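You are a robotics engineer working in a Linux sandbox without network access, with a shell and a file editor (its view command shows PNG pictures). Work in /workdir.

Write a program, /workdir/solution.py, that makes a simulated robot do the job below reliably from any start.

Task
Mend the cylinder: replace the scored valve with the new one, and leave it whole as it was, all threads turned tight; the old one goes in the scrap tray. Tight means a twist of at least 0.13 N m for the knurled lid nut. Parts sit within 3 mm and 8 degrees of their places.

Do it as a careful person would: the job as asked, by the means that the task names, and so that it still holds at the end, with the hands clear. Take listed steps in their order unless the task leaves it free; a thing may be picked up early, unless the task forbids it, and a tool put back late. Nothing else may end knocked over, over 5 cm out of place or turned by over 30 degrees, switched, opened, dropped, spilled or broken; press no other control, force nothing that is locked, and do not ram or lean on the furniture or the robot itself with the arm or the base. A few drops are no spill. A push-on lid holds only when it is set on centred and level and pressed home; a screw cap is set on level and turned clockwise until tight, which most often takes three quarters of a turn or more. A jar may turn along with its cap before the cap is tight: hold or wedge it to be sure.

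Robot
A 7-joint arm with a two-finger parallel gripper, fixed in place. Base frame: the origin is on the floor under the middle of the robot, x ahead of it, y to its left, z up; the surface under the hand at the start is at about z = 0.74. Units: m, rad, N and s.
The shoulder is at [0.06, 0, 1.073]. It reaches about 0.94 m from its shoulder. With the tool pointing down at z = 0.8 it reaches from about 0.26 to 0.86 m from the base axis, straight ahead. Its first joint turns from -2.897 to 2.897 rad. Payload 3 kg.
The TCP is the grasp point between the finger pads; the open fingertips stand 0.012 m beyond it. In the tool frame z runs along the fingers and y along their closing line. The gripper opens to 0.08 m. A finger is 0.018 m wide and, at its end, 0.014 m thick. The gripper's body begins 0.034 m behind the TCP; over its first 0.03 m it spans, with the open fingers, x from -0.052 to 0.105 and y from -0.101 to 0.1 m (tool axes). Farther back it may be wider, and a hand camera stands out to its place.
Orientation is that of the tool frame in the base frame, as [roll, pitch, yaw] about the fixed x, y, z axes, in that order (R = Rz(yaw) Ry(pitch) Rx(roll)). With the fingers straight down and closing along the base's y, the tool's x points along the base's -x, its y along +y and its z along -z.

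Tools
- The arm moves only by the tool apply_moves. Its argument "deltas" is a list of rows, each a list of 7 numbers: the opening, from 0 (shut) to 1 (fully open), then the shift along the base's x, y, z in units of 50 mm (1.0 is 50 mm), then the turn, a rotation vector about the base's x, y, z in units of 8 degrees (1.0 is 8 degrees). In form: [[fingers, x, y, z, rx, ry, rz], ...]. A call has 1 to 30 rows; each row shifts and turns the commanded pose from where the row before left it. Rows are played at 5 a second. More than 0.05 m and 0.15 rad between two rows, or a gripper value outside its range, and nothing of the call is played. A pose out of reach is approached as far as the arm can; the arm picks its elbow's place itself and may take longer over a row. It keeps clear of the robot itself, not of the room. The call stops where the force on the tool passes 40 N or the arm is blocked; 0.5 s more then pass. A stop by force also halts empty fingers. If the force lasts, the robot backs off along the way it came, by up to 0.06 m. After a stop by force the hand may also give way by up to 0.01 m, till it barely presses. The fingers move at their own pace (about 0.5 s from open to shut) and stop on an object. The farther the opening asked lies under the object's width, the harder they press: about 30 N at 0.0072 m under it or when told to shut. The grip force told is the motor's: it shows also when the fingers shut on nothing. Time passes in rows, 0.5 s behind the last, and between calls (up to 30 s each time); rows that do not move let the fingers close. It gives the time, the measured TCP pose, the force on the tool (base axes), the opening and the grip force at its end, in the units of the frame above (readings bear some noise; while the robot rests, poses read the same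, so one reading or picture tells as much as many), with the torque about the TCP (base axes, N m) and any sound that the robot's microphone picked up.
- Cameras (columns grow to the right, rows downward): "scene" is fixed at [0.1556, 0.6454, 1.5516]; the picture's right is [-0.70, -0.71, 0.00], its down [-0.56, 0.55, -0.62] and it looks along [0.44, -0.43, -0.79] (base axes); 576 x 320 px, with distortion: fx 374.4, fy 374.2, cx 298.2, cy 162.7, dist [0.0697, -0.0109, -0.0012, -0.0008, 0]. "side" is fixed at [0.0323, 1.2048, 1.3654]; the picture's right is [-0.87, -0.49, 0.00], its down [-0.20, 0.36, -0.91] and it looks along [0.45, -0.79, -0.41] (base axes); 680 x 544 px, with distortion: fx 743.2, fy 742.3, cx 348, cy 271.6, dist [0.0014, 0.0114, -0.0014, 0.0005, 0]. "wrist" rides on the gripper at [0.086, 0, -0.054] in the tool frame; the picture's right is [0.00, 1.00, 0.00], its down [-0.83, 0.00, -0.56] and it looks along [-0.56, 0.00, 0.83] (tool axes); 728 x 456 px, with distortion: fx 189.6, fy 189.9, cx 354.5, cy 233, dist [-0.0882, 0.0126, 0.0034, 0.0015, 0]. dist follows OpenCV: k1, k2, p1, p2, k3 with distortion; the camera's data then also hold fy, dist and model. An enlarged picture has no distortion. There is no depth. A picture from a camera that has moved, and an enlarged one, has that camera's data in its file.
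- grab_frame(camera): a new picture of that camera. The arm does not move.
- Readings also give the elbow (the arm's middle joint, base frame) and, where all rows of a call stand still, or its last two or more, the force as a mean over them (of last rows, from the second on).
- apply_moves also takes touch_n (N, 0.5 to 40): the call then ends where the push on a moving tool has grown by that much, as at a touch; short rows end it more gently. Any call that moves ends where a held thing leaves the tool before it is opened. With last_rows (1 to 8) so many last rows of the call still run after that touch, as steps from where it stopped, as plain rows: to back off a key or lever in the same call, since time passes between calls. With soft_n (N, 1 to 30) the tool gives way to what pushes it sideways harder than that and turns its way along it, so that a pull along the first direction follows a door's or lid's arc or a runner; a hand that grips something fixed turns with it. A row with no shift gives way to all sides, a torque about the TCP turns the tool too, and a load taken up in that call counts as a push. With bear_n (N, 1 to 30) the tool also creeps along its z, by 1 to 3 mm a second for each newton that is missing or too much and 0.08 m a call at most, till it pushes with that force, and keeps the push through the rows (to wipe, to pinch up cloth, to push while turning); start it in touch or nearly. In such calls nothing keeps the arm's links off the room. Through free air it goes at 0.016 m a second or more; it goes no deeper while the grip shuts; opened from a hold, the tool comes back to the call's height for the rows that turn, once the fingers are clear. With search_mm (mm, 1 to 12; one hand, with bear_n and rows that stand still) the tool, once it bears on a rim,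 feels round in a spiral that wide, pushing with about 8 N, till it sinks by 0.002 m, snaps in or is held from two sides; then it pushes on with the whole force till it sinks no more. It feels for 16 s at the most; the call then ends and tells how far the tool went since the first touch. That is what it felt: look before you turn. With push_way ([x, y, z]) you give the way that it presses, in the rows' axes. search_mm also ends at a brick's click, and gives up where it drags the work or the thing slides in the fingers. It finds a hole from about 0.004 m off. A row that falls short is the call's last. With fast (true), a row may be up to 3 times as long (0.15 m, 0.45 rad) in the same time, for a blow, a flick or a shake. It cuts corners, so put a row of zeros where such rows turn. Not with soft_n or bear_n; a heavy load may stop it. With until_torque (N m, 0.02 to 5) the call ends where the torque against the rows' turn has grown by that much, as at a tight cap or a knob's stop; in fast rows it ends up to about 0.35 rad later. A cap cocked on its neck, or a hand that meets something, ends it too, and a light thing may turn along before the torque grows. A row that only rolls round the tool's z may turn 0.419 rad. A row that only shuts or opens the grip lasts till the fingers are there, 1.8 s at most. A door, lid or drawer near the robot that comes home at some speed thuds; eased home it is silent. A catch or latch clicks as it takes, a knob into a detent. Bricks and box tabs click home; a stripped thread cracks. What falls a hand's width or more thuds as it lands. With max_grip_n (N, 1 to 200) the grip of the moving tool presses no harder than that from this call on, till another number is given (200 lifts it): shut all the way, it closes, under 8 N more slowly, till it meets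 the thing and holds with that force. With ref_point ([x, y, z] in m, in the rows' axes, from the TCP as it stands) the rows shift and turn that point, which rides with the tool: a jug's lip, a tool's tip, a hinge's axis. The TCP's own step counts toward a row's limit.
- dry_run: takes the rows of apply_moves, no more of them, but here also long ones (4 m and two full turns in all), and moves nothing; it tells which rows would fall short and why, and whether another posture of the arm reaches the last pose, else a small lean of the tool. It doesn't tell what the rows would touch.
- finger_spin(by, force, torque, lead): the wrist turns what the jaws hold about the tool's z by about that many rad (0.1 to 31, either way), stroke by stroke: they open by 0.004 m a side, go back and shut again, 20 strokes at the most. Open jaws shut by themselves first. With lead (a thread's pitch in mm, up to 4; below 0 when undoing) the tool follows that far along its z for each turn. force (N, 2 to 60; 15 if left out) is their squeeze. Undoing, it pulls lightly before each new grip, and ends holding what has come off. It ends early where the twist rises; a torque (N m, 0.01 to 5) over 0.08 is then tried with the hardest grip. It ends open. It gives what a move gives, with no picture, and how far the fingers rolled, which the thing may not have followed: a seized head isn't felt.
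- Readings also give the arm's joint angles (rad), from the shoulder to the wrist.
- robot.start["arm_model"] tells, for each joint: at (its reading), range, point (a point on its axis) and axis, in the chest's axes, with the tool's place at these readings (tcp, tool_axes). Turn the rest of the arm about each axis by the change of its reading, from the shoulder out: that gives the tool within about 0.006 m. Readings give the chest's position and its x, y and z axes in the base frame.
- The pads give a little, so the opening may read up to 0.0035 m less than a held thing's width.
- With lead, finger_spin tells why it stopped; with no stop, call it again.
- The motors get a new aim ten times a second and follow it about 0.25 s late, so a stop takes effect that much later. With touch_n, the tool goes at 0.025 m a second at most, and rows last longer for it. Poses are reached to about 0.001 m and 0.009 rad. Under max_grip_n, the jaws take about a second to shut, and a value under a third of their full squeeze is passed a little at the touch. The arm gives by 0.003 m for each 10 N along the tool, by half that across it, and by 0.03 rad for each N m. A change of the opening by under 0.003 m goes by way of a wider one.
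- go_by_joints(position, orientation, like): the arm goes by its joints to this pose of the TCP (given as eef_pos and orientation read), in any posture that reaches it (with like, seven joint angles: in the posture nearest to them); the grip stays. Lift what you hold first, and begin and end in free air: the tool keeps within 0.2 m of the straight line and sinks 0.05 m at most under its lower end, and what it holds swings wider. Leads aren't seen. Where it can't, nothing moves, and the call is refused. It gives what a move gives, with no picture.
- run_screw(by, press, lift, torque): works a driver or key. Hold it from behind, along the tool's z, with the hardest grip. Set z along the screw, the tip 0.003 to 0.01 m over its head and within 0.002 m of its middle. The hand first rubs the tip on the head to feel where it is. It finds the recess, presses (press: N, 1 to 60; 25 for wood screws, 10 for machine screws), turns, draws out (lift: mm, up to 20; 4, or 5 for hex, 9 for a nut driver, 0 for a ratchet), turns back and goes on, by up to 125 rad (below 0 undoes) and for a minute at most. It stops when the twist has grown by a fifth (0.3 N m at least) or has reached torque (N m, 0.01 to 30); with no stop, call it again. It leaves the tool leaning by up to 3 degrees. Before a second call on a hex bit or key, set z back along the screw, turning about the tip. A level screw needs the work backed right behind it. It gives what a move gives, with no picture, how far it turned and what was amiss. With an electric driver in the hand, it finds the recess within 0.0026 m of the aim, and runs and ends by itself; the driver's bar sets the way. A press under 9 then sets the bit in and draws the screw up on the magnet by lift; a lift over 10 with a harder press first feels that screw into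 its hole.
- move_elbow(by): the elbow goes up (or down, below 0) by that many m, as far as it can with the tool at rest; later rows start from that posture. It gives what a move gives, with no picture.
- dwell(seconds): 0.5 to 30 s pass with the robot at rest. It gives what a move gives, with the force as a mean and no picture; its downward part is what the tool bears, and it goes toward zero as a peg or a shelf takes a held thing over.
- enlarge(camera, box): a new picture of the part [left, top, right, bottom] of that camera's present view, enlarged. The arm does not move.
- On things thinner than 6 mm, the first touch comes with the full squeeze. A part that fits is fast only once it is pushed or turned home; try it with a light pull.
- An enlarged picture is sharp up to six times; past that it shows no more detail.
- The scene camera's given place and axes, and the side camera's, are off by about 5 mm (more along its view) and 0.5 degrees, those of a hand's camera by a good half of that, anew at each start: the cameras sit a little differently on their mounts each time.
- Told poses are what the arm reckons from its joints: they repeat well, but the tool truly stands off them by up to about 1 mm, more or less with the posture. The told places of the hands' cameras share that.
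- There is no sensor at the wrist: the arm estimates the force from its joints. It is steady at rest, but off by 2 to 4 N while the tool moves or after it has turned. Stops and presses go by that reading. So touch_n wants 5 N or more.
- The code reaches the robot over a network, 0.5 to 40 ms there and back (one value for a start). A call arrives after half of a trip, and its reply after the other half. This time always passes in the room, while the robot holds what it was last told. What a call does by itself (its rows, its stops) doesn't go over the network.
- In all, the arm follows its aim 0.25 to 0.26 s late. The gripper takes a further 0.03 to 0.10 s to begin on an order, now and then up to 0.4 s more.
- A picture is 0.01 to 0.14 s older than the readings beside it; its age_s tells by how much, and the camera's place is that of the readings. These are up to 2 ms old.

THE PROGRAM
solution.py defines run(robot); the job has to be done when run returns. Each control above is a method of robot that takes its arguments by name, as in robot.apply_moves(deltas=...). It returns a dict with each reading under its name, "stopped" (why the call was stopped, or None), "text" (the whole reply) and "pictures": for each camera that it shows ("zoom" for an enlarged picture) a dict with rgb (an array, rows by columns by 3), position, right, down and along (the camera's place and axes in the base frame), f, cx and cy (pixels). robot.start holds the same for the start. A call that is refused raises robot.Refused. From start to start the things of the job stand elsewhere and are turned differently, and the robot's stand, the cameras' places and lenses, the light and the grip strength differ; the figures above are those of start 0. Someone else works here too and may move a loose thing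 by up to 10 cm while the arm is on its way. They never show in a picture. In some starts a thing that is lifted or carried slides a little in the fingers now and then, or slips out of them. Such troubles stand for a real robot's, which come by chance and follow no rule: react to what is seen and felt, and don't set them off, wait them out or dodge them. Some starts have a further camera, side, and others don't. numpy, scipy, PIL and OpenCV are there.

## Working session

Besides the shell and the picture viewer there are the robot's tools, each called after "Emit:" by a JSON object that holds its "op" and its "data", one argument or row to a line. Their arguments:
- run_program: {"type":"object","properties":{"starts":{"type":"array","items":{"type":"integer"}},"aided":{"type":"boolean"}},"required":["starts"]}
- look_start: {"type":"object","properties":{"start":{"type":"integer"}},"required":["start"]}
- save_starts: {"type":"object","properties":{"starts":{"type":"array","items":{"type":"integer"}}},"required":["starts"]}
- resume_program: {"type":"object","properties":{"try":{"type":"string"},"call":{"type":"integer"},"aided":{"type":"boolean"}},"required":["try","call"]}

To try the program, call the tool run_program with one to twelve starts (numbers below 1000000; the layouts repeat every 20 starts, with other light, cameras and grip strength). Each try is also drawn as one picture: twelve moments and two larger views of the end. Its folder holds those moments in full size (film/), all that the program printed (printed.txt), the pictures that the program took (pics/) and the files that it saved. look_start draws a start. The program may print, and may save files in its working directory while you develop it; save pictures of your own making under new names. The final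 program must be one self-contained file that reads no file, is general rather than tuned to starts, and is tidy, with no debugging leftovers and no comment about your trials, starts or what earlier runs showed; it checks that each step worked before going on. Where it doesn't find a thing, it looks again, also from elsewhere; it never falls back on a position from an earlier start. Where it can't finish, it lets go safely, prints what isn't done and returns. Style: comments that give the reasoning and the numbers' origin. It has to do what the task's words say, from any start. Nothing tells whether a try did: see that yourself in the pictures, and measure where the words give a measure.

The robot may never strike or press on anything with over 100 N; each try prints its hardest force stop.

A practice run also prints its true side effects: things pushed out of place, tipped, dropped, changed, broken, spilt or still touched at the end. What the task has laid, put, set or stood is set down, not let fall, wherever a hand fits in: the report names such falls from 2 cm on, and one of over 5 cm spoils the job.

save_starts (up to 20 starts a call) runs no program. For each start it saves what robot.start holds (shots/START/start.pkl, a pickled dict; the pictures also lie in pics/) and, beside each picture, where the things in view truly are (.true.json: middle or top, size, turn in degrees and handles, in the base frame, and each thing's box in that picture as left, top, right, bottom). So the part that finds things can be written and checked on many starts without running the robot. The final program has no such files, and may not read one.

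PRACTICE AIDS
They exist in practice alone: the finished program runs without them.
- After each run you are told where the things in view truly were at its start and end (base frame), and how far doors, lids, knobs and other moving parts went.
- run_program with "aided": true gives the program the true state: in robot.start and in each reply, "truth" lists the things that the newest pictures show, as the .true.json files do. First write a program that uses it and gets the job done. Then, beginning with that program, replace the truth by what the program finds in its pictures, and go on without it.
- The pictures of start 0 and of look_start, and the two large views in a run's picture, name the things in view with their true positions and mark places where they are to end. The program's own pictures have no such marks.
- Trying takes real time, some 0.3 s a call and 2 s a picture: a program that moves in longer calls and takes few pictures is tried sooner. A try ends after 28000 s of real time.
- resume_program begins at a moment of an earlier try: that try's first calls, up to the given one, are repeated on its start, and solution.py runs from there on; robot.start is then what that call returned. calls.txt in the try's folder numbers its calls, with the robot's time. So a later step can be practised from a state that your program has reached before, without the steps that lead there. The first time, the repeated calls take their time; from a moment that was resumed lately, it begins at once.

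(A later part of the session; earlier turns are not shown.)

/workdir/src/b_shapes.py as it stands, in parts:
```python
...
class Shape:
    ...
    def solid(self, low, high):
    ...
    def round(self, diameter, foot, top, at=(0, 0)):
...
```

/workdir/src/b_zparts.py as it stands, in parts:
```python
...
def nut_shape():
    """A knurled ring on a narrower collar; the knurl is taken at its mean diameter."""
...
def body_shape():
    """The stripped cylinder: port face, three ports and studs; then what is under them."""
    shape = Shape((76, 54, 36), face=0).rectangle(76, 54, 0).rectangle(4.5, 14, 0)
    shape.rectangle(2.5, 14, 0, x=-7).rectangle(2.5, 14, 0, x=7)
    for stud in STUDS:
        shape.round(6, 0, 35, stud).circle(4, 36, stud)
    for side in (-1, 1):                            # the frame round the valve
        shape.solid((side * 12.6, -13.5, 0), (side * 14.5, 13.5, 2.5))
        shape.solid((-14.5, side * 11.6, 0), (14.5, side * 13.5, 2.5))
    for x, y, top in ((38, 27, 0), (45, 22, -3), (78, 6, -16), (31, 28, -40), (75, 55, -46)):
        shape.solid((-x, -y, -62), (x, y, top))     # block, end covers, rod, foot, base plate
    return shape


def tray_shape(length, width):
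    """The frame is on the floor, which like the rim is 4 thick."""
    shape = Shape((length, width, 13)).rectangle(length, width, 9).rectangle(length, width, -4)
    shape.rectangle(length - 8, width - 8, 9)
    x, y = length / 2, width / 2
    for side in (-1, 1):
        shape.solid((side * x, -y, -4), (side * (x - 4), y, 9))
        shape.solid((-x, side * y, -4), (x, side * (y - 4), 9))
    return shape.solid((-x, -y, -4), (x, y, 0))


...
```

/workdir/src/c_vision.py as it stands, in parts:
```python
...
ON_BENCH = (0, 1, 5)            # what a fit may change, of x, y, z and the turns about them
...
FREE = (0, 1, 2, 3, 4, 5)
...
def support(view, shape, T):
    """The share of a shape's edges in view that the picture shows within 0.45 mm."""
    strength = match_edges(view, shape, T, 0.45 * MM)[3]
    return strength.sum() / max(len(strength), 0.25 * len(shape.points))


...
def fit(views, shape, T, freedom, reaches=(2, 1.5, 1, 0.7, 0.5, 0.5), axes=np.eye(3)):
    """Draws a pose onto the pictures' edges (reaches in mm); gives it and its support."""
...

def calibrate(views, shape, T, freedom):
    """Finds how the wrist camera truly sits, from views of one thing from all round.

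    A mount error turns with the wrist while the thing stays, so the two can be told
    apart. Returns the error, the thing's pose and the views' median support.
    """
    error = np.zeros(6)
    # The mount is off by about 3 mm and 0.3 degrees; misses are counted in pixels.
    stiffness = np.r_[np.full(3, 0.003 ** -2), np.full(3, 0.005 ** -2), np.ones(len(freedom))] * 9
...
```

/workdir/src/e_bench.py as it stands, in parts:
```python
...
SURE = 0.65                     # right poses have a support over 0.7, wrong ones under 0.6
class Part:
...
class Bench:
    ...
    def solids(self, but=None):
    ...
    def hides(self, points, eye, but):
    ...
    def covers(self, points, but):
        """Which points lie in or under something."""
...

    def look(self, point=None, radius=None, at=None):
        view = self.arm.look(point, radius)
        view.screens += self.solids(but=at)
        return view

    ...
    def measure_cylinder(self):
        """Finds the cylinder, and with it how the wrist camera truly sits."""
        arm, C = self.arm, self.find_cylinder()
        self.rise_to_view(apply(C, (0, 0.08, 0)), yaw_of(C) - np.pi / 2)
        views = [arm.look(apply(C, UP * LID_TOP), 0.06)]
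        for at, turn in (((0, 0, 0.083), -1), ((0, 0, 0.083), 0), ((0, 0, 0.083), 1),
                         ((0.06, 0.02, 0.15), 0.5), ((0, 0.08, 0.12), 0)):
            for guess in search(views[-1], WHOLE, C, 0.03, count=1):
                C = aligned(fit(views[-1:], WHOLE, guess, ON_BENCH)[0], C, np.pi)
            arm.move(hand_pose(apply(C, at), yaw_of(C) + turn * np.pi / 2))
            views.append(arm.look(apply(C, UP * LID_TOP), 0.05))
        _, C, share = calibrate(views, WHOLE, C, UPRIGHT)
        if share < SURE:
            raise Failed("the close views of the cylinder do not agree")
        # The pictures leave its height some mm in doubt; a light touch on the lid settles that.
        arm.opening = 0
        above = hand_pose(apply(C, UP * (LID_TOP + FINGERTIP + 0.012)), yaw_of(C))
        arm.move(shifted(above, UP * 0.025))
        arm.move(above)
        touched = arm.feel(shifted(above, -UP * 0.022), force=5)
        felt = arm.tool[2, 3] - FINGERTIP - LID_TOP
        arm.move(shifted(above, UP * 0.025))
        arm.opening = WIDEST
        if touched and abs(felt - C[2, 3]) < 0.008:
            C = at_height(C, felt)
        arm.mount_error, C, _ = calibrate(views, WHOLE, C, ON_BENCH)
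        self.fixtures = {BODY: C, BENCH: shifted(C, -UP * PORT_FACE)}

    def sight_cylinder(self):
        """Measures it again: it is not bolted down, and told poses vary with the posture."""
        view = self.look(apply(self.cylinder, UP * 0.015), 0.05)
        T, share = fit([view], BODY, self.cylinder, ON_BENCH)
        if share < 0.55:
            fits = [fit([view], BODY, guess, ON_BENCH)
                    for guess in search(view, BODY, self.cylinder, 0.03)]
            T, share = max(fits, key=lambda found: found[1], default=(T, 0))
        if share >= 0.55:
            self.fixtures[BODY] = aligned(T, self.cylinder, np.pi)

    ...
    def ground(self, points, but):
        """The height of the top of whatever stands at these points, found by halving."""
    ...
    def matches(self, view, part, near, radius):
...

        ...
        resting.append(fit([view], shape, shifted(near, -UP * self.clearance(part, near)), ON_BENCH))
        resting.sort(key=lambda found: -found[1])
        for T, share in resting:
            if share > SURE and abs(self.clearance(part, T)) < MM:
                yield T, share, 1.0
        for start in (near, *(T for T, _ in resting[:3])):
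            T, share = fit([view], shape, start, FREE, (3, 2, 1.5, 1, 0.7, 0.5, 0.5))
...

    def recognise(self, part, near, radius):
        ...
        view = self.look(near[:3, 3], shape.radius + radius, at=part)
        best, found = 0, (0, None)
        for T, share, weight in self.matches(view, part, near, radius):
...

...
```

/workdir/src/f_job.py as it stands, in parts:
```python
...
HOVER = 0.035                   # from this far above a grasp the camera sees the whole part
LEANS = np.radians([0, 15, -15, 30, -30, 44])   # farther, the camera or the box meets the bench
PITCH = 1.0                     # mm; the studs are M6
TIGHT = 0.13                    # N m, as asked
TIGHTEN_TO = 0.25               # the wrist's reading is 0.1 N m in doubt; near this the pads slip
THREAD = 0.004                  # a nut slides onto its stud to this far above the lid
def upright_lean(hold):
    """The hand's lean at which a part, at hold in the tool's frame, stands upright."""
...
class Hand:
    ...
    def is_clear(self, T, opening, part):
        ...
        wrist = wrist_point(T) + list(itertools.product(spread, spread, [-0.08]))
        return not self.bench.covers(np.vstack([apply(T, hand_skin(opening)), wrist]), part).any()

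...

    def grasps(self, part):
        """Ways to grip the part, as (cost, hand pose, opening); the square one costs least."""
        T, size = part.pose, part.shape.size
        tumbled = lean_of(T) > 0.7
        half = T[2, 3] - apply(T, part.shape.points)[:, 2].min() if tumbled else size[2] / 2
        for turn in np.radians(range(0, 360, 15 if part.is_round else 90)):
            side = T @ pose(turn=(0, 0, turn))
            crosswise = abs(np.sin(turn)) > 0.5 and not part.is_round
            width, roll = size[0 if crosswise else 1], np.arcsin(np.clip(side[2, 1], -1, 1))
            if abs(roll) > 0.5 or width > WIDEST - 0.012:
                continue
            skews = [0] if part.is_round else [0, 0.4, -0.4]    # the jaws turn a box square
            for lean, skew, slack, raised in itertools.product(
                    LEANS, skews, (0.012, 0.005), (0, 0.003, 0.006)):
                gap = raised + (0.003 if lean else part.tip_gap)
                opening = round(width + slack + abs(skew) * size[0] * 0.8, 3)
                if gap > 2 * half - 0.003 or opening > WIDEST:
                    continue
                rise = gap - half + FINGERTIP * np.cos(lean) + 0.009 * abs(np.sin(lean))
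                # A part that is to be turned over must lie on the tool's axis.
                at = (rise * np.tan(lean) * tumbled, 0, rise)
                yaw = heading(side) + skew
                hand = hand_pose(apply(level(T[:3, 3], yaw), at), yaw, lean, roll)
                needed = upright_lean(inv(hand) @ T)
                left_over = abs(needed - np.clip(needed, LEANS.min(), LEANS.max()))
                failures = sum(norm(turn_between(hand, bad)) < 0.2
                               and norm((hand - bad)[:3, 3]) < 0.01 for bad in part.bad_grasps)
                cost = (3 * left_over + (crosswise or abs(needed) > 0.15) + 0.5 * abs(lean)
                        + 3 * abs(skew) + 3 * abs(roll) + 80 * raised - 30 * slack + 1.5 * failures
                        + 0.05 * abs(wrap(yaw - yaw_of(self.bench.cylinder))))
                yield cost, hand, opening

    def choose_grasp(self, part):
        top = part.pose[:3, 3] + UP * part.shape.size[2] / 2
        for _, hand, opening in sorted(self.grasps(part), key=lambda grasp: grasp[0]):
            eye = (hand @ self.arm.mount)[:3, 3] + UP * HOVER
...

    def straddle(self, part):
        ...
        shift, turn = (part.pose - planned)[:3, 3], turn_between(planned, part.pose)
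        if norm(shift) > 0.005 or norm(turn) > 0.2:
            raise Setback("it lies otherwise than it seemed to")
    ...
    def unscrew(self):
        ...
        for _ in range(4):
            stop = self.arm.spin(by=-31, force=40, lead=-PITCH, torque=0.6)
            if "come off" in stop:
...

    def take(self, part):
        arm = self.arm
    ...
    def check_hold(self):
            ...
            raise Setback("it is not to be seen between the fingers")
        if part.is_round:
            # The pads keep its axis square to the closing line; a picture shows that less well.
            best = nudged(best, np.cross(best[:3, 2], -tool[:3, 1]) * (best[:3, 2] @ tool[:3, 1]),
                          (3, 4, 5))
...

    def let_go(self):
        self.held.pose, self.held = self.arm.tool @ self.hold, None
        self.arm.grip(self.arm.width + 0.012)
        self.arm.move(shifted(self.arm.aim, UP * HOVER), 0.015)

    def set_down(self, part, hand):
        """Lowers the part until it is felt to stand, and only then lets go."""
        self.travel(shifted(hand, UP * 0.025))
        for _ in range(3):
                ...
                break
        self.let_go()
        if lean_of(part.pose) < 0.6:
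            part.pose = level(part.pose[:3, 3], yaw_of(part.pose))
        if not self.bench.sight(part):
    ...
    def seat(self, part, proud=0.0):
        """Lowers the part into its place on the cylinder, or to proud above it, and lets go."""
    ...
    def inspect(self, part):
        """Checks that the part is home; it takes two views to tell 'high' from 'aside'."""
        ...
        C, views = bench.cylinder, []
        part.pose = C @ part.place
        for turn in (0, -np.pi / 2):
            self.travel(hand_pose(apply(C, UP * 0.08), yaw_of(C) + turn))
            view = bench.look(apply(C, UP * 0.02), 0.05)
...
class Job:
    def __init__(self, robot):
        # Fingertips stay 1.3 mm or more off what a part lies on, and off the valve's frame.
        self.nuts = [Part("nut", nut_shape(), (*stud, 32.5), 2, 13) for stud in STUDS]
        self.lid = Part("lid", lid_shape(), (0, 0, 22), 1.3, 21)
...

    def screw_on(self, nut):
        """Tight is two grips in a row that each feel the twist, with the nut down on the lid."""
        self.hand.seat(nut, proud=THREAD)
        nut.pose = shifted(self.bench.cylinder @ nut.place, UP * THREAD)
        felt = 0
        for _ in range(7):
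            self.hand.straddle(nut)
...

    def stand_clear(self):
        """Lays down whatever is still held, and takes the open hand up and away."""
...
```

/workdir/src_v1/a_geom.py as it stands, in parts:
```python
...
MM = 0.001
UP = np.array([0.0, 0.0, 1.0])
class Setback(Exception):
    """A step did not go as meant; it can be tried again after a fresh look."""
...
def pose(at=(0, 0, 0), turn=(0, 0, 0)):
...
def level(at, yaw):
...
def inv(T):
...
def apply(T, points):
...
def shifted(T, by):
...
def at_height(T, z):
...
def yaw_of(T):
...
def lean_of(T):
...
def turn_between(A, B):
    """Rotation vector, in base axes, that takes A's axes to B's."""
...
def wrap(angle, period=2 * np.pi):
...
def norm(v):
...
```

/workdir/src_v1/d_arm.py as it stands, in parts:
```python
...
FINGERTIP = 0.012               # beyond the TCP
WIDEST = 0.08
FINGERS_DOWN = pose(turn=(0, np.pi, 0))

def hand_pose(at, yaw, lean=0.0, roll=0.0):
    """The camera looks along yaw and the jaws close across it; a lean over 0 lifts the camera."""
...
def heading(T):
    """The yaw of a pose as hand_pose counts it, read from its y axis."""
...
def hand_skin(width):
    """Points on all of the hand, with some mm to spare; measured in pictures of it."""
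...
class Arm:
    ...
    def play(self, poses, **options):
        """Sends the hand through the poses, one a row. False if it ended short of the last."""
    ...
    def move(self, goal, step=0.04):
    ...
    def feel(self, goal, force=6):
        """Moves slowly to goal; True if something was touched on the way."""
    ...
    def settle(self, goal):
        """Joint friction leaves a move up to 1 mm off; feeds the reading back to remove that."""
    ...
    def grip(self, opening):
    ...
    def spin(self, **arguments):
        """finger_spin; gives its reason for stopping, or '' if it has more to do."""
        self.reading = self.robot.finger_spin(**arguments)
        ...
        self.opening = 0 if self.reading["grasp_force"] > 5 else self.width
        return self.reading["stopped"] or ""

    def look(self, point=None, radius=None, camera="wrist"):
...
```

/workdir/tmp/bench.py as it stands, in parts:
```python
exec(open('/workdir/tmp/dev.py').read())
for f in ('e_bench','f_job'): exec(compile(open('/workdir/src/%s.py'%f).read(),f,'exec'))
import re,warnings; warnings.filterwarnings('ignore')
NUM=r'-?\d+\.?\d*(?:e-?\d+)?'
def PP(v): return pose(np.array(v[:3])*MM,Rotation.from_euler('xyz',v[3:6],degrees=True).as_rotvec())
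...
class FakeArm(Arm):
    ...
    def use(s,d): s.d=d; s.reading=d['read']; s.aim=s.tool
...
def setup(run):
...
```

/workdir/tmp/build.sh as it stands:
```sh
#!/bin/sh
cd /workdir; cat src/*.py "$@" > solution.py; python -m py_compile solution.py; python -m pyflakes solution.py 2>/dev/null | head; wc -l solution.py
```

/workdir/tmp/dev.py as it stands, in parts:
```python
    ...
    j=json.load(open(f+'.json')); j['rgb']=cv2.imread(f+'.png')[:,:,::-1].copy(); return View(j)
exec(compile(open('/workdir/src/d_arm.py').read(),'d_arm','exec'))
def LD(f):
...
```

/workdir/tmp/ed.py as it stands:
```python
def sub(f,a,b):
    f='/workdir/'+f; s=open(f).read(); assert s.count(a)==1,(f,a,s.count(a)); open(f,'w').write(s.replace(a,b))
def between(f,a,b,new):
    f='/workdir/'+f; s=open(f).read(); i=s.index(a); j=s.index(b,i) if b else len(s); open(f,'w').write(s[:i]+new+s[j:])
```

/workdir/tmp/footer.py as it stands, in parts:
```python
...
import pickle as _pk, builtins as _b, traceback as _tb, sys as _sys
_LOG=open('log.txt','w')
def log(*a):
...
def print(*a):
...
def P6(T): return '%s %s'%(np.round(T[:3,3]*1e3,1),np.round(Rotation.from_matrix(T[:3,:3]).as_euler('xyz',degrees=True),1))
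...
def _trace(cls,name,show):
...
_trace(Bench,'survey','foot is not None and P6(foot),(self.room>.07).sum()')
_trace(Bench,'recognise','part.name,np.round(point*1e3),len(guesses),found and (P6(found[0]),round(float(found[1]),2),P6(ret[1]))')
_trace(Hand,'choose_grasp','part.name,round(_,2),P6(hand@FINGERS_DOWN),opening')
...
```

View /workdir/tmp/m.png

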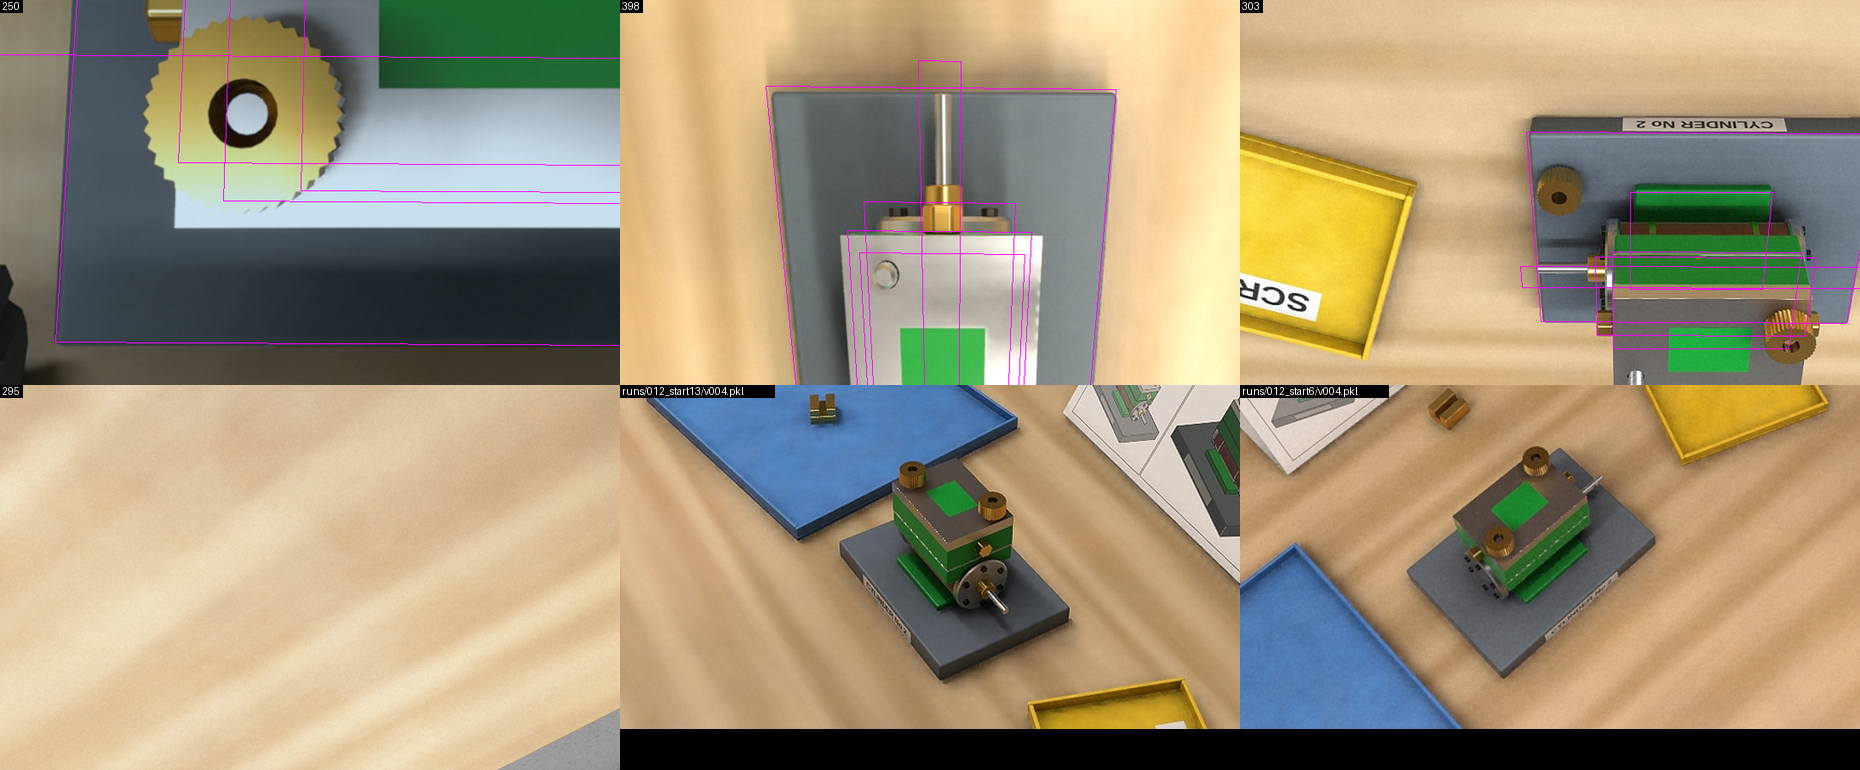

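```bash
cd /workdir && python - <<'E'
exec(open('tmp/ed.py').read())
between('src/b_zparts.py','    for x, y, top in ((38','\n\ndef tray_shape','''    for x, y, top in ((38, 27, 0), (42, 19, -5), (31, 28, -40), (75, 55, -46)):
        shape.solid((-x, -y, -62), (x, y, top))     # block, end covers, foot, base plate
    return shape.solid((-51, -5, -27), (0, 5, -17)).solid((-73, -2, -24), (0, 2, -20))  # its rod
''')
sub('src/c_vision.py','0.25 * len(shape.points)','0.15 * len(shape.points)')
sub('src/c_vision.py','''def calibrate(''','''def polish(view, shape, T, freedom):
    """A bright bevel has two edges and a fit may take the wrong one: tries beside it too."""
    return max((fit([view], shape, shifted(T, (x, y, 0)), freedom, (0.5, 0.5))
                for x, y in itertools.product((0, 0.7 * MM, -0.7 * MM), repeat=2)), key=by_support)


def by_support(found):
    return found[1]


def calibrate(''')
s=open('src/c_vision.py').read().replace('key=lambda found: found[1]','key=by_support'); open('src/c_vision.py','w').write(s)
for f in ('e_bench','f_job'):
    s=open('src/%s.py'%f).read().replace('key=lambda found: found[1]','key=by_support'); open('src/%s.py'%f,'w').write(s)
sub('src/e_bench.py',"        resting.sort(key=lambda found: -found[1])\n","""        resting = [polish(view, shape, T, ON_BENCH)
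                   for T, share in sorted(resting, key=by_support, reverse=True)[:5] if share > 0.35]
""")
sub('src/e_bench.py',"best, found = 0, (0, None)","best, found = 30, (0, None)         # chance matches on the cylinder explain up to 25 mm")
between('src/f_job.py','    def grasps','    def choose_grasp','''    def grasps(self, part):
        """Ways to grip the part, as (cost, hand pose, opening); the square one costs least."""
        T, size = part.pose, part.shape.size
        tumbled = lean_of(T) > 0.7
        half = T[2, 3] - apply(T, part.shape.points)[:, 2].min() if tumbled else size[2] / 2
        for turn in np.radians(range(0, 360, 15 if part.is_round else 90)):
            side = T @ pose(turn=(0, 0, turn))
            crosswise = abs(np.sin(turn)) > 0.5 and not part.is_round
            width, roll = size[0 if crosswise else 1], np.arcsin(np.clip(side[2, 1], -1, 1))
            if abs(roll) > 0.5 or width > WIDEST - 0.012:
                continue
            skews = [0] if part.is_round else [0, 0.4, -0.4]    # the jaws turn a box square
            for lean, skew, slack, raised, aside in itertools.product(
                    LEANS, skews, (0.012, 0.005), (0, 0.003, 0.006), (0, 0.27, -0.27)):
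                gap = raised + (0.0017 if lean else part.tip_gap)
                opening = round(width + slack + abs(skew) * size[0] * 0.8, 3)
                rise = gap - half + FINGERTIP * np.cos(lean) + PAD * abs(np.sin(lean))
                yaw = heading(side) + skew
                at = apply(level(T[:3, 3], yaw), (aside * size[0], 0, rise))
                hand = hand_pose(at, yaw, lean, roll)
                hold = inv(hand) @ T
                if gap > 2 * half - 0.003 or opening > WIDEST or abs(hold[0, 3]) > 0.45 * size[0]:
                    continue
                needed = upright_lean(hold)
                left_over = abs(needed - np.clip(needed, LEANS.min(), LEANS.max()))
                failures = sum(norm(turn_between(hand, bad)) < 0.3
                               and norm((hand - bad)[:3, 3]) < 0.01 for bad in part.bad_grasps)
                # Off the tool's axis, a part that is turned over would be let go in mid air.
                off_middle = 60 * abs(hold[0, 3]) if tumbled else abs(aside)
                cost = (3 * left_over + (crosswise or abs(needed) > 0.15) + 0.5 * abs(lean)
                        + 3 * abs(skew) + 3 * abs(roll) + 80 * raised - 30 * slack + off_middle
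                        + 1.5 * failures + 0.05 * abs(wrap(yaw - yaw_of(self.bench.cylinder))))
                yield cost, hand, opening

''')
sub('src/d_arm.py',"WIDEST = 0.08\n","PAD = 0.009                     # half a finger's width\nWIDEST = 0.08\n")
sub('src/f_job.py',"""        if norm(shift) > 0.005 or norm(turn) > 0.2:""","""        if part.is_round:
            turn = np.cross(planned[:3, 2], part.pose[:3, 2])
        if norm(shift) > 0.005 or norm(turn) > 0.2 or lean_of(inv(planned) @ part.pose) > 0.2:""")
E
cat > tmp/t6.py <<'E'
import sys; A=sys.argv[1:]; sys.argv=sys.argv[:1]
exec(open('/workdir/tmp/bench.py').read())
job,_=setup('012_start13'); job.arm.use(LD('runs/012_start13/v303.pkl')); b=job.bench; C=b.cylinder
part=job.nuts[0] if A[0]=='nut' else job.new; rest=part.shape.rests[int(A[1])]
if part is job.new: job.lid.pose=job.chest.pose=job.old.pose=job.nuts[0].pose=job.nuts[1].pose=None
rng=np.random.default_rng(0); t0=time.time()
for y in (0,15,28,40,50,68):
    row=''
    for x in (-88,-68,-54,-40,-20,0,40,54,68):
        g=b.ground(apply(C,(np.array([[x,y,0]])+[[0,0,0],[9,0,0],[-9,0,0],[0,-9,0]])*MM),part)
        if g.max()>C[2,3]-0.045: row+='   #  '; continue
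        T=level(apply(C,(x*MM,y*MM,0)),rng.uniform(0,6.3))@rest; T=at_height(T,g[0]-apply(rest,part.shape.points)[:,2].min()); part.pose=T
        try: h,o=job.hand.choose_grasp(part); row+=' %4d '%np.degrees(lean_of(h@FINGERS_DOWN)+.001)
        except Failed: row+='  --  '
    print('%3d'%y,row,flush=True)
print(A,time.time()-t0)
E
export OMP_NUM_THREADS=1; timeout 500 python tmp/t6.py nut 0 > tmp/o1 & timeout 500 python tmp/t6.py valve 0 > tmp/o2; wait; cat tmp/o1 tmp/o2
```

```text
  0    15    #     #     #     #     #     #    --     30 
 15    15    15   --     #     #     #     #     44    15 
 28    15    15    30    30    #     #    --     15    15 
 40     0     0    15    30    30    30    44    15    15 
 50     0     0    15    30    30    30    15    15     0 
 68     0     0     0    15    15    15    15     0     0 
['nut', '0'] 317.9339933395386
  0   --     #     #     #     #     #     #     30    15 
 15    15     0     0    #     #     #     #     30     0 
 28     0     0     0    15    #     #      0    30     0 
 40     0     0     0    15    15     0    15     0     0 
 50     0     0     0     0     0     0    30    15     0 
 68     0     0     0     0   --      0   --      0     0 
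['valve', '0'] 94.29244303703308
```

```bash
cd /workdir && grep -h '^@T2' runs/012_*/log.txt | tr -d '(,' | awk '{k=$2; if($3=="False"&&$4<=0.15)a[k]++; n[k]++} END{for(k in n)print k,a[k],n[k]}'; grep -h "take>grip" runs/012_*/log.txt | awk '{for(i=1;i<=NF;i++)if($i=="w")print int($(i+2))}' | sort -n | uniq -c | tr '\n' ' '; python - <<'E'
exec(open('tmp/ed.py').read())
sub('src/e_bench.py','''    def look(self, point=None''','''    def touches(self, points, but):
        return any(shape.hides(T, some, some + UP).any()
                   for some in (points[::23], points) for shape, T in self.solids(but))

    def look(self, point=None''')
sub('src/f_job.py',"self.bench.covers(np.vstack([apply(T, hand_skin(opening)), wrist]), part).any()","self.bench.touches(np.vstack([apply(T, hand_skin(opening)), wrist]), part)")
sub('src/e_bench.py','''        for start in (near, *(T''','''        place = self.cylinder @ part.place
        if norm((place - near)[:2, 3]) < 1.5 * radius:      # it may hang on the studs
            for height in np.arange(0.002, part.entry, 0.003):
                T, _ = fit([view], shape, shifted(place, UP * height), [2])
                T, share = fit([view], shape, T, ON_BENCH, (1, 0.7, 0.5))
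                if share > SURE and T[2, 3] > place[2, 3] + 0.0018:
                    yield T, share, 1.0
        for start in (near, *(T''')
sub('src/d_arm.py','''gives its reason for stopping, or '' if it has more to do."""''','''gives its reason for stopping ('' for none) and how far it rolled."""''')
sub('src/d_arm.py','''        return self.reading["stopped"] or ""
''','''        return self.reading["stopped"] or "", self.reading.get("fingers rolled", 0)
''')
sub('src/f_job.py',"            stop = self.arm.spin(by=-31","            stop, _ = self.arm.spin(by=-31")
sub('src/f_job.py','''    def take(self, part):''','''    def resists(self):
        """Whether the nut between the jaws withstands a twist of more than TIGHT.

        The wrist's torque reading wanders by about 0.05 N m, so it takes three of four tries.
        """
        arm, start, opening, felt = self.arm, self.arm.aim, self.arm.opening, 0
        for _ in range(4):
            arm.grip(0)
            felt += not arm.play([start @ pose(turn=UP * a) for a in (0.05, 0.1, 0.15, 0.2)],
                                 until_torque=TIGHT + 0.02)
            arm.grip(opening)
            arm.move(start)
        return felt >= 3

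    def tighten(self, nut):
        """Runs the nut down its thread and 0.7 turns on, so that the pads slip on it at last."""
        arm = self.arm
        rise = FINGERTIP + nut.tip_gap - nut.shape.size[2] / 2
        down = hand_pose(apply(self.bench.cylinder @ nut.place, UP * rise), heading(arm.aim))
        arm.feel(shifted(down, UP * THREAD))
        arm.settle(shifted(down, UP * THREAD))
        left = 2 * np.pi * (THREAD / MM / PITCH + 0.7)
        for _ in range(6):
            stop, rolled = arm.spin(by=max(left, 3), force=40, lead=PITCH, torque=TIGHTEN_TO)
            left -= rolled
            if "nothing" in stop:
                raise Setback("it left the stud")
            if stop or left < 1:
                arm.grip(nut.shape.size[0] + 0.012)
                level_with_it = shifted(down, UP * max(left / 2 / np.pi - 0.7, 0) * PITCH * MM)
                arm.move(level_with_it)
                arm.settle(level_with_it)
                if self.resists():
                    return
        raise Setback("it does not come tight")

    def take(self, part):''')
between('src/f_job.py','    def let_go','    def set_down','''    def let_go(self):
        self.held.pose, self.held = self.arm.tool @ self.hold, None
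        self.arm.grip(self.arm.width + 0.012)

    def back_off(self):
        self.arm.move(shifted(self.arm.aim, UP * HOVER), 0.015)

''')
sub('src/f_job.py',"        self.let_go()\n        if lean_of","        self.let_go()\n        self.back_off()\n        if lean_of")
sub('src/f_job.py',"        part.pose = C @ part.place\n        for turn","        part.pose = C @ part.place\n        self.back_off()\n        for turn")
between('src/f_job.py','    def screw_on','    def stand_clear','''    def screw_on(self, nut):
        self.hand.seat(nut, proud=THREAD)
        self.hand.tighten(nut)
        self.hand.inspect(nut)

''')
sub('src/f_job.py',"TIGHTEN_TO = 0.25               # the wrist's reading is 0.1 N m in doubt; near this the pads slip","TIGHTEN_TO = 0.3                # over what the pads can pass on (0.2 to 0.28), so they slip first")
sub('src/f_job.py','Part("nut", nut_shape(), (*stud, 32.5), 2, 13)','Part("nut", nut_shape(), (*stud, 32.5), 2, 13, brass=True)')
sub('src/a_geom.py',"import re\n","")
sub('src/f_job.py',"""        if share < SURE:
            raise Setback("it is not to be seen between""","""        if best is not None:
            best, share = polish(view, shape, best, FREE)
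        if share < SURE:
            raise Setback("it is not to be seen between""")
sub('tmp/footer.py',"np.round(point*1e3),len(guesses),found and (P6(found[0]),round(float(found[1]),2),P6(ret[1]))","np.round(near[:3,3]*1e3),ret[0] and (round(float(ret[0]),2),round(float(best)),P6(ret[1]))")
sub('tmp/footer.py',"_LOG=open","import warnings; warnings.filterwarnings('ignore',message='Gimbal')\n_LOG=open")
E
python - <<'E'
import pickle,glob
for f in sorted(glob.glob('/workdir/runs/012_start1/v*.pkl')):
    r=pickle.load(open(f,'rb'))['read']
print(r.keys())
E
grep -n "fingers rolled" -r tmp/x2.py tmp/x1.py | head -3; OMP_NUM_THREADS=1 timeout 560 python tmp/bench.py '012_*' | cut -c1-400
```

```text
0 3 36
1 32 36
      3 24       1 25       7 26       8 27       1 30       2 31       4 34       2 35       4 36      17 37       5 38       6 40      12 41      11 42       6 43 dict_keys(['stopped', 'text', 't', 'eef_pos', 'orientation', 'wrist_force', 'mean force', 'ft_torque', 'grip_width', 'grasp_force', 'joint angles', 'elbow', 'chest position', 'chest axes'])
Counter({('none', 'new valve', True): 91, ('ok', 'new valve', False): 75, ('ok', 'nut', False): 70, ('none', 'nut', False): 61, ('ok', 'new valve', True): 42, ('none', 'nut', True): 42, ('none', 'new valve', False): 28, ('ok', 'nut', True): 27, ('MISS', 'new valve', True): 1, ('WRONG', 'nut', False): 1, ('WRONG', 'new valve', False): 1})
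time [0.9 1.7 2.4]
nut 0 [0.7  0.79 0.85] [37.  65.  77.5]
new valve 0 [0.85 0.9  0.97] [ 90.  114.4 172. ]
nut 1 [0.7  0.72 0.92] [45.  51.4 99. ]
new valve 1 [0.68 0.71 0.81] [ 55.   74.2 126. ]
MISS 012_start12 312 new valve True 0.0 False ([0.55, 0.314, 0.747], -132.0, 0) False 0.8
WRONG 012_start5 179 nut False 0.74 [543.6 395.  747.1] [0. 0. 0.] ([0.544, 0.398, 0.746], 66.0, 180) 55 0.7
WRONG 012_start9 453 new valve False 0.68 [512.9 235.2 746.6] [  0.   0. -90.] ([0.513, 0.227, 0.747], 90.0, 0) 63 0.8
```

```bash
cd /workdir && python - <<'E'
exec(open('tmp/ed.py').read())
sub('src/d_arm.py','self.reading.get("fingers rolled", 0)','self.reading["fingers rolled"]')
open('tmp/footer.py','a').write("_trace(Hand,'resists','felt')\n")
E
tmp/build.sh tmp/footer.py
```

```text
1534 solution.py
```

Emit:
{"op": "run_program", "data": {
  "starts": [0,1,2,3,4,6,9,10,11,13,18,19],
  "aided": true
}}

```text
start 0: the program ran to its end; ended at 992 s after 497 calls; force stops 0; side effects: none; picture: runs/013_start0/film.png
truly, at the start (base frame, m): new valve middle [0.591, 0.543, 0.751], turned -131.0 degrees; green valve chest middle [0.605, 0.345, 0.811], turned -90.0 degrees; valve chest lid middle [0.605, 0.345, 0.824], turned -90.0 degrees; knurled lid nut middle [0.62, 0.316, 0.834], turned -90.0 degrees; knurled lid nut middle [0.59, 0.374, 0.834], turned -90.0 degrees; scrap tray top [0.582, 0.105, 0.744], turned -99.0 degrees; scrap tray middle [0.582, 0.105, 0.746], turned -99.0 degrees
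truly, at the end (base frame, m): new valve middle [0.603, 0.345, 0.809], turned -90.0 degrees; green valve chest middle [0.604, 0.345, 0.811], turned -89.0 degrees; valve chest lid middle [0.603, 0.345, 0.824], turned -89.0 degrees; knurled lid nut middle [0.619, 0.316, 0.834], turned -116.0 degrees; knurled lid nut middle [0.588, 0.374, 0.834], turned -97.0 degrees; scored valve middle [0.58, 0.098, 0.751], turned -90.0 degrees; scrap tray top [0.582, 0.105, 0.744], turned -99.0 degrees; scrap tray middle [0.582, 0.105, 0.746], turned -99.0 degrees; lagged steam cylinder middle [0.603, 0.345, 0.789], turned -89.0 degrees; valve chest leaflet middle [0.922, 0.235, 0.873], turned -91.0 degrees
The nut: it slipped out of the fingers.
The new valve is in, both nuts are tight and the old valve is in the scrap tray.

start 1: the program ran to its end; ended at 996 s after 498 calls; force stops 0; side effects: none; picture: runs/013_start1/film.png
truly, at the start (base frame, m): new valve middle [0.619, 0.662, 0.753], turned 35.0 degrees; green valve chest middle [0.605, 0.395, 0.811], turned -90.0 degrees; valve chest lid middle [0.605, 0.395, 0.824], turned -90.0 degrees; knurled lid nut middle [0.62, 0.366, 0.834], turned -90.0 degrees; knurled lid nut middle [0.59, 0.424, 0.834], turned -90.0 degrees; scrap tray top [0.644, 0.193, 0.744], turned -91.0 degrees; scrap tray middle [0.644, 0.193, 0.746], turned -91.0 degrees
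truly, at the end (base frame, m): new valve middle [0.605, 0.395, 0.809], turned -90.0 degrees; green valve chest middle [0.605, 0.395, 0.811], turned -90.0 degrees; valve chest lid middle [0.605, 0.395, 0.824], turned -90.0 degrees; knurled lid nut middle [0.62, 0.366, 0.834], turned -130.0 degrees; knurled lid nut middle [0.589, 0.424, 0.834], turned -113.0 degrees; scored valve middle [0.644, 0.191, 0.751], turned -91.0 degrees; scrap tray top [0.644, 0.193, 0.744], turned -91.0 degrees; scrap tray middle [0.644, 0.193, 0.746], turned -91.0 degrees; lagged steam cylinder middle [0.605, 0.395, 0.789], turned -90.0 degrees; valve chest leaflet middle [0.923, 0.268, 0.873], turned -91.0 degrees
The new valve: it needs a new grip before it can be fitted.
The new valve is in, both nuts are tight and the old valve is in the scrap tray.

start 2: the program ran to its end; ended at 1055 s after 518 calls; force stops 0; side effects: none; picture: runs/013_start2/film.png
truly, at the start (base frame, m): new valve middle [0.614, 0.282, 0.747], turned 12.0 degrees; green valve chest middle [0.605, 0.395, 0.811], turned -90.0 degrees; valve chest lid middle [0.605, 0.395, 0.824], turned -90.0 degrees; knurled lid nut middle [0.62, 0.366, 0.834], turned -90.0 degrees; knurled lid nut middle [0.59, 0.424, 0.834], turned -90.0 degrees; scrap tray top [0.621, 0.183, 0.744], turned -95.0 degrees
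truly, at the end (base frame, m): new valve middle [0.605, 0.395, 0.809], turned 90.0 degrees; green valve chest middle [0.605, 0.395, 0.811], turned -90.0 degrees; valve chest lid middle [0.605, 0.395, 0.824], turned -90.0 degrees; knurled lid nut middle [0.619, 0.366, 0.834], turned -115.0 degrees; knurled lid nut middle [0.59, 0.424, 0.834], turned -124.0 degrees; scored valve middle [0.622, 0.182, 0.751], turned -90.0 degrees; scrap tray top [0.621, 0.183, 0.744], turned -95.0 degrees; scrap tray middle [0.621, 0.183, 0.746], turned -95.0 degrees; valve chest leaflet middle [0.893, 0.252, 0.873], turned -85.0 degrees; lagged steam cylinder middle [0.605, 0.395, 0.789], turned -90.0 degrees
The new valve: it needs a new grip before it can be fitted.
The new valve is in, both nuts are tight and the old valve is in the scrap tray.

start 3: the program ran to its end; ended at 1408 s after 636 calls; force stops 0; side effects: none; picture: runs/013_start3/film.png
truly, at the start (base frame, m): new valve middle [0.543, 0.554, 0.751], turned -23.0 degrees; green valve chest middle [0.605, 0.345, 0.811], turned -90.0 degrees; valve chest lid middle [0.605, 0.345, 0.824], turned -90.0 degrees; knurled lid nut middle [0.62, 0.316, 0.834], turned -90.0 degrees; knurled lid nut middle [0.59, 0.374, 0.834], turned -90.0 degrees; scrap tray top [0.59, 0.158, 0.744], turned -71.0 degrees
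truly, at the end (base frame, m): new valve middle [0.605, 0.346, 0.809], turned -90.0 degrees; green valve chest middle [0.605, 0.346, 0.811], turned -90.0 degrees; valve chest lid middle [0.605, 0.345, 0.824], turned -90.0 degrees; knurled lid nut middle [0.62, 0.316, 0.834], turned 142.0 degrees; knurled lid nut middle [0.59, 0.374, 0.834], turned -118.0 degrees; scored valve middle [0.59, 0.154, 0.751], turned -89.0 degrees; scrap tray top [0.591, 0.157, 0.744], turned -70.0 degrees; scrap tray middle [0.591, 0.157, 0.746], turned -70.0 degrees; lagged steam cylinder middle [0.605, 0.345, 0.789], turned -90.0 degrees; valve chest leaflet middle [0.903, 0.241, 0.873], turned -92.0 degrees
The chest: it slipped out of the fingers.
The chest: it is no longer where it was.
The nut: it does not sit in its place.
The new valve is in, both nuts are tight and the old valve is in the scrap tray.

start 4: the program ran to its end; ended at 1028 s after 500 calls; force stops 0; side effects: none; picture: runs/013_start4/film.png
truly, at the start (base frame, m): new valve middle [0.603, 0.393, 0.747], turned 49.0 degrees; green valve chest middle [0.705, 0.345, 0.811], turned -90.0 degrees; valve chest lid middle [0.705, 0.345, 0.824], turned -90.0 degrees; knurled lid nut middle [0.72, 0.316, 0.834], turned -90.0 degrees; knurled lid nut middle [0.69, 0.374, 0.834], turned -90.0 degrees; scrap tray top [0.738, 0.133, 0.744], turned -100.0 degrees; lagged steam cylinder middle [0.705, 0.345, 0.789], turned -90.0 degrees
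truly, at the end (base frame, m): new valve middle [0.706, 0.345, 0.809], turned -90.0 degrees; green valve chest middle [0.705, 0.345, 0.811], turned -90.0 degrees; valve chest lid middle [0.706, 0.345, 0.824], turned -91.0 degrees; knurled lid nut middle [0.72, 0.316, 0.834], turned -113.0 degrees; knurled lid nut middle [0.691, 0.374, 0.834], turned -109.0 degrees; scored valve middle [0.739, 0.13, 0.751], turned -90.0 degrees; scrap tray top [0.738, 0.133, 0.744], turned -100.0 degrees; scrap tray middle [0.738, 0.133, 0.746], turned -100.0 degrees; valve chest leaflet middle [0.982, 0.21, 0.873], turned -77.0 degrees; lagged steam cylinder middle [0.706, 0.345, 0.789], turned -90.0 degrees
The new valve: it needs a new grip before it can be fitted.
The new valve is in, both nuts are tight and the old valve is in the scrap tray.

start 6: the program ran to its end; ended at 1701 s after 1003 calls; force stops 0; side effects: chest nut2 is still touched; picture: runs/013_start6/film.png
truly, at the start (base frame, m): new valve middle [0.68, -0.386, 0.747], turned 51.0 degrees; green valve chest middle [0.601, -0.255, 0.811], turned -135.0 degrees; valve chest lid middle [0.601, -0.255, 0.824], turned -135.0 degrees; knurled lid nut middle [0.591, -0.286, 0.834], turned -135.0 degrees; knurled lid nut middle [0.611, -0.224, 0.834], turned -135.0 degrees; scrap tray top [0.453, -0.413, 0.744], turned -156.0 degrees; scrap tray middle [0.453, -0.413, 0.746], turned -156.0 degrees
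truly, at the end (base frame, m): new valve middle [0.6, -0.252, 0.809], turned 46.0 degrees; green valve chest middle [0.601, -0.252, 0.811], turned -134.0 degrees; valve chest lid middle [0.6, -0.253, 0.824], turned -133.0 degrees; knurled lid nut middle [0.591, -0.284, 0.834], turned -158.0 degrees; knurled lid nut middle [0.496, -0.154, 0.863], turned 115.0 degrees; scrap tray top [0.453, -0.413, 0.744], turned -156.0 degrees; lagged steam cylinder middle [0.6, -0.252, 0.789], turned -134.0 degrees; scrap tray middle [0.453, -0.413, 0.746], turned -156.0 degrees; shallow blue tray middle [0.782, -0.099, 0.746], turned -135.0 degrees; valve chest leaflet middle [0.726, -0.546, 0.873], turned -133.0 degrees
The new valve: it needs a new grip before it can be fitted.
The lid: it is no longer where it was.
The lid: it slipped out of the fingers.
The nut: it does not come tight.
The nut: it does not go down into its place.
The nut: it does not go down into its place.
The nut: it does not go down into its place.
CAP

start 9: the program ran to its end; ended at 1701 s after 1121 calls; force stops 0; side effects: chest nut2 is still touched; picture: runs/013_start9/film.png
truly, at the start (base frame, m): new valve middle [0.59, 0.508, 0.751], turned 5.0 degrees; green valve chest middle [0.655, 0.295, 0.811], turned -90.0 degrees; valve chest lid middle [0.655, 0.295, 0.824], turned -90.0 degrees; knurled lid nut middle [0.67, 0.266, 0.834], turned -90.0 degrees; knurled lid nut middle [0.64, 0.324, 0.834], turned -90.0 degrees; scrap tray top [0.641, 0.111, 0.744], turned -104.0 degrees; scrap tray middle [0.641, 0.111, 0.746], turned -104.0 degrees
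truly, at the end (base frame, m): new valve middle [0.649, 0.295, 0.809], turned 92.0 degrees; green valve chest middle [0.65, 0.295, 0.811], turned -88.0 degrees; valve chest lid middle [0.649, 0.296, 0.824], turned -87.0 degrees; knurled lid nut middle [0.665, 0.267, 0.834], turned -105.0 degrees; knurled lid nut middle [0.637, 0.322, 0.849], turned 166.0 degrees; scrap tray top [0.641, 0.111, 0.744], turned -104.0 degrees; lagged steam cylinder middle [0.649, 0.296, 0.789], turned -88.0 degrees; shallow blue tray middle [0.685, 0.53, 0.746], turned -80.0 degrees; scrap tray middle [0.641, 0.111, 0.746], turned -104.0 degrees; valve chest leaflet middle [0.976, 0.178, 0.873], turned -91.0 degrees; yellow duster middle [0.912, 0.624, 0.759], its own corners [[1.004, 0.687, 0.755], [0.997, 0.58, 0.743], [0.804, 0.565, 0.745], [0.953, 0.725, 0.755]], 30% lying open
The lid: it is no longer where it was.
The nut: it does not sit in its place.
The nut: it does not go down into its place.
The nut: it does not go down into its place.
The nut: it does not go down into its place.
The nut: it does not go down into its place.
The nut: it does not go down into its place.
CAP

start 10: the program ran to its end; ended at 1300 s after 541 calls; force stops 0; side effects: none; picture: runs/013_start10/film.png
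truly, at the start (base frame, m): new valve middle [0.648, 0.263, 0.747], turned -123.0 degrees; green valve chest middle [0.605, 0.395, 0.811], turned -90.0 degrees; valve chest lid middle [0.605, 0.395, 0.824], turned -90.0 degrees; knurled lid nut middle [0.62, 0.366, 0.834], turned -90.0 degrees; knurled lid nut middle [0.59, 0.424, 0.834], turned -90.0 degrees; scrap tray top [0.583, 0.146, 0.744], turned -108.0 degrees; lagged steam cylinder middle [0.605, 0.395, 0.789], turned -90.0 degrees
truly, at the end (base frame, m): new valve middle [0.602, 0.396, 0.809], turned -89.0 degrees; green valve chest middle [0.603, 0.395, 0.811], turned -89.0 degrees; valve chest lid middle [0.602, 0.396, 0.824], turned -88.0 degrees; knurled lid nut middle [0.618, 0.367, 0.834], turned -115.0 degrees; knurled lid nut middle [0.587, 0.424, 0.834], turned -166.0 degrees; scored valve middle [0.582, 0.143, 0.751], turned -90.0 degrees; scrap tray top [0.583, 0.146, 0.744], turned -108.0 degrees; scrap tray middle [0.583, 0.146, 0.746], turned -108.0 degrees; lagged steam cylinder middle [0.603, 0.396, 0.789], turned -89.0 degrees; valve chest leaflet middle [0.913, 0.254, 0.873], turned -88.0 degrees
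The nut: it does not sit in its place.
The new valve is in, both nuts are tight and the old valve is in the scrap tray.

start 11: the program ran to its end; ended at 694 s after 372 calls; force stops 0; side effects: none; picture: runs/013_start11/film.png
truly, at the start (base frame, m): new valve middle [0.694, 0.577, 0.751], turned -124.0 degrees; green valve chest middle [0.705, 0.395, 0.811], turned -90.0 degrees; valve chest lid middle [0.705, 0.395, 0.824], turned -90.0 degrees; knurled lid nut middle [0.72, 0.366, 0.834], turned -90.0 degrees; knurled lid nut middle [0.69, 0.424, 0.834], turned -90.0 degrees; scrap tray top [0.684, 0.155, 0.744], turned -100.0 degrees
truly, at the end (base frame, m): new valve middle [0.694, 0.577, 0.751], turned -124.0 degrees; green valve chest middle [0.576, 0.267, 0.749], turned -90.0 degrees; valve chest lid middle [0.53, 0.495, 0.744], turned -90.0 degrees; knurled lid nut middle [0.564, 0.401, 0.746], turned -95.0 degrees; knurled lid nut middle [0.516, 0.352, 0.746], turned -95.0 degrees; scored valve middle [0.684, 0.152, 0.751], turned -90.0 degrees; scrap tray top [0.684, 0.155, 0.744], turned -100.0 degrees; shallow blue tray middle [0.724, 0.639, 0.746], turned -83.0 degrees; lagged steam cylinder middle [0.704, 0.395, 0.789], turned -90.0 degrees; yellow duster middle [0.962, 0.725, 0.759], its own corners [[1.054, 0.788, 0.755], [1.046, 0.681, 0.743], [0.854, 0.665, 0.745], [1.003, 0.825, 0.755]], 30% lying open; blue sock middle [0.799, 0.87, 0.743], its own corners (two of the hem, then the upper outer ends) [[0.619, 0.913, 0.746], [0.793, 0.785, 0.742], [0.994, 0.885, 0.743], [0.956, 0.95, 0.746]], the middle of its top edge [0.772, 0.881, 0.742], 100% lying open
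The new valve: it is no longer where it was.
The new valve: it is no longer where it was.
The new valve: it is no longer where it was.
The new valve: it is no longer where it was.
The new valve: it is no longer where it was.
The new valve: it is no longer where it was.
The new valve: it is no longer where it was.
The new valve: it is no longer where it was.
The new valve: it is no longer where it was.
The new valve: it is no longer where it was.
The new valve: it is no longer where it was.
The new valve: it is no longer where it was.
Stopped, as the new valve could not be put where it belongs. Not done: fit the new valve; fit the chest; fit the lid; screw a nut on tight; screw a nut on tight; check the scrap tray.

start 13: the program ran to its end; ended at 1019 s after 498 calls; force stops 0; side effects: none; picture: runs/013_start13/film.png
truly, at the start (base frame, m): new valve middle [0.619, 0.533, 0.751], turned -115.0 degrees; green valve chest middle [0.605, 0.295, 0.811], turned -90.0 degrees; valve chest lid middle [0.605, 0.295, 0.824], turned -90.0 degrees; knurled lid nut middle [0.62, 0.266, 0.834], turned -90.0 degrees; knurled lid nut middle [0.59, 0.324, 0.834], turned -90.0 degrees; scrap tray top [0.615, 0.086, 0.744], turned -110.0 degrees; lagged steam cylinder middle [0.605, 0.295, 0.789], turned -90.0 degrees; scrap tray middle [0.615, 0.086, 0.746], turned -110.0 degrees
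truly, at the end (base frame, m): new valve middle [0.605, 0.295, 0.809], turned -90.0 degrees; green valve chest middle [0.604, 0.295, 0.811], turned -90.0 degrees; valve chest lid middle [0.605, 0.296, 0.824], turned -89.0 degrees; knurled lid nut middle [0.62, 0.266, 0.834], turned -109.0 degrees; knurled lid nut middle [0.59, 0.324, 0.834], turned -124.0 degrees; scored valve middle [0.613, 0.082, 0.751], turned -90.0 degrees; scrap tray top [0.615, 0.086, 0.744], turned -110.0 degrees; scrap tray middle [0.615, 0.086, 0.746], turned -110.0 degrees; lagged steam cylinder middle [0.605, 0.295, 0.789], turned -90.0 degrees; valve chest leaflet middle [0.887, 0.212, 0.873], turned -93.0 degrees
The new valve is in, both nuts are tight and the old valve is in the scrap tray.

start 18: the program ran to its end; ended at 1020 s after 513 calls; force stops 0; side effects: none; picture: runs/013_start18/film.png
truly, at the start (base frame, m): new valve middle [0.096, 0.715, 0.751], turned 109.0 degrees; green valve chest middle [0.29, 0.636, 0.811], turned -45.0 degrees; valve chest lid middle [0.29, 0.636, 0.824], turned -45.0 degrees; knurled lid nut middle [0.321, 0.626, 0.834], turned -45.0 degrees; knurled lid nut middle [0.259, 0.646, 0.834], turned -45.0 degrees; scrap tray top [0.468, 0.518, 0.744], turned -37.0 degrees
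truly, at the end (base frame, m): new valve middle [0.29, 0.636, 0.809], turned 135.0 degrees; green valve chest middle [0.29, 0.636, 0.811], turned -45.0 degrees; valve chest lid middle [0.29, 0.636, 0.824], turned -45.0 degrees; knurled lid nut middle [0.321, 0.626, 0.834], turned -71.0 degrees; knurled lid nut middle [0.258, 0.646, 0.834], turned -74.0 degrees; scored valve middle [0.473, 0.516, 0.751], turned -45.0 degrees; scrap tray top [0.468, 0.518, 0.744], turned -37.0 degrees; scrap tray middle [0.468, 0.518, 0.746], turned -37.0 degrees; valve chest leaflet middle [0.576, 0.749, 0.873], turned -39.0 degrees; lagged steam cylinder middle [0.289, 0.636, 0.789], turned -45.0 degrees
The new valve is in, both nuts are tight and the old valve is in the scrap tray.

start 19: the program ran to its end; ended at 1587 s after 832 calls; force stops 0; side effects: none; picture: runs/013_start19/film.png
truly, at the start (base frame, m): new valve middle [0.618, -0.092, 0.747], turned 31.0 degrees; green valve chest middle [0.707, -0.148, 0.811], turned -135.0 degrees; valve chest lid middle [0.707, -0.148, 0.824], turned -135.0 degrees; knurled lid nut middle [0.697, -0.18, 0.834], turned -135.0 degrees; knurled lid nut middle [0.717, -0.117, 0.834], turned -135.0 degrees; scrap tray top [0.56, -0.305, 0.744], turned -132.0 degrees
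truly, at the end (base frame, m): new valve middle [0.704, -0.15, 0.809], turned 44.0 degrees; green valve chest middle [0.704, -0.15, 0.811], turned -136.0 degrees; valve chest lid middle [0.704, -0.15, 0.824], turned -136.0 degrees; knurled lid nut middle [0.694, -0.181, 0.835], turned 58.0 degrees; knurled lid nut middle [0.715, -0.119, 0.834], turned -161.0 degrees; scored valve middle [0.559, -0.307, 0.751], turned -135.0 degrees; scrap tray top [0.56, -0.305, 0.744], turned -132.0 degrees; scrap tray middle [0.56, -0.305, 0.746], turned -132.0 degrees; lagged steam cylinder middle [0.705, -0.15, 0.789], turned -136.0 degrees; valve chest leaflet middle [0.816, -0.45, 0.873], turned -132.0 degrees
The new valve: it needs a new grip before it can be fitted.
The new valve: it does not sit in its place.
The new valve: it does not sit in its place.
The new valve: it does not sit in its place.
The new valve: it does not sit in its place.
The nut: it does not sit in its place.
The new valve is in, both nuts are tight and the old valve is in the scrap tray.
```

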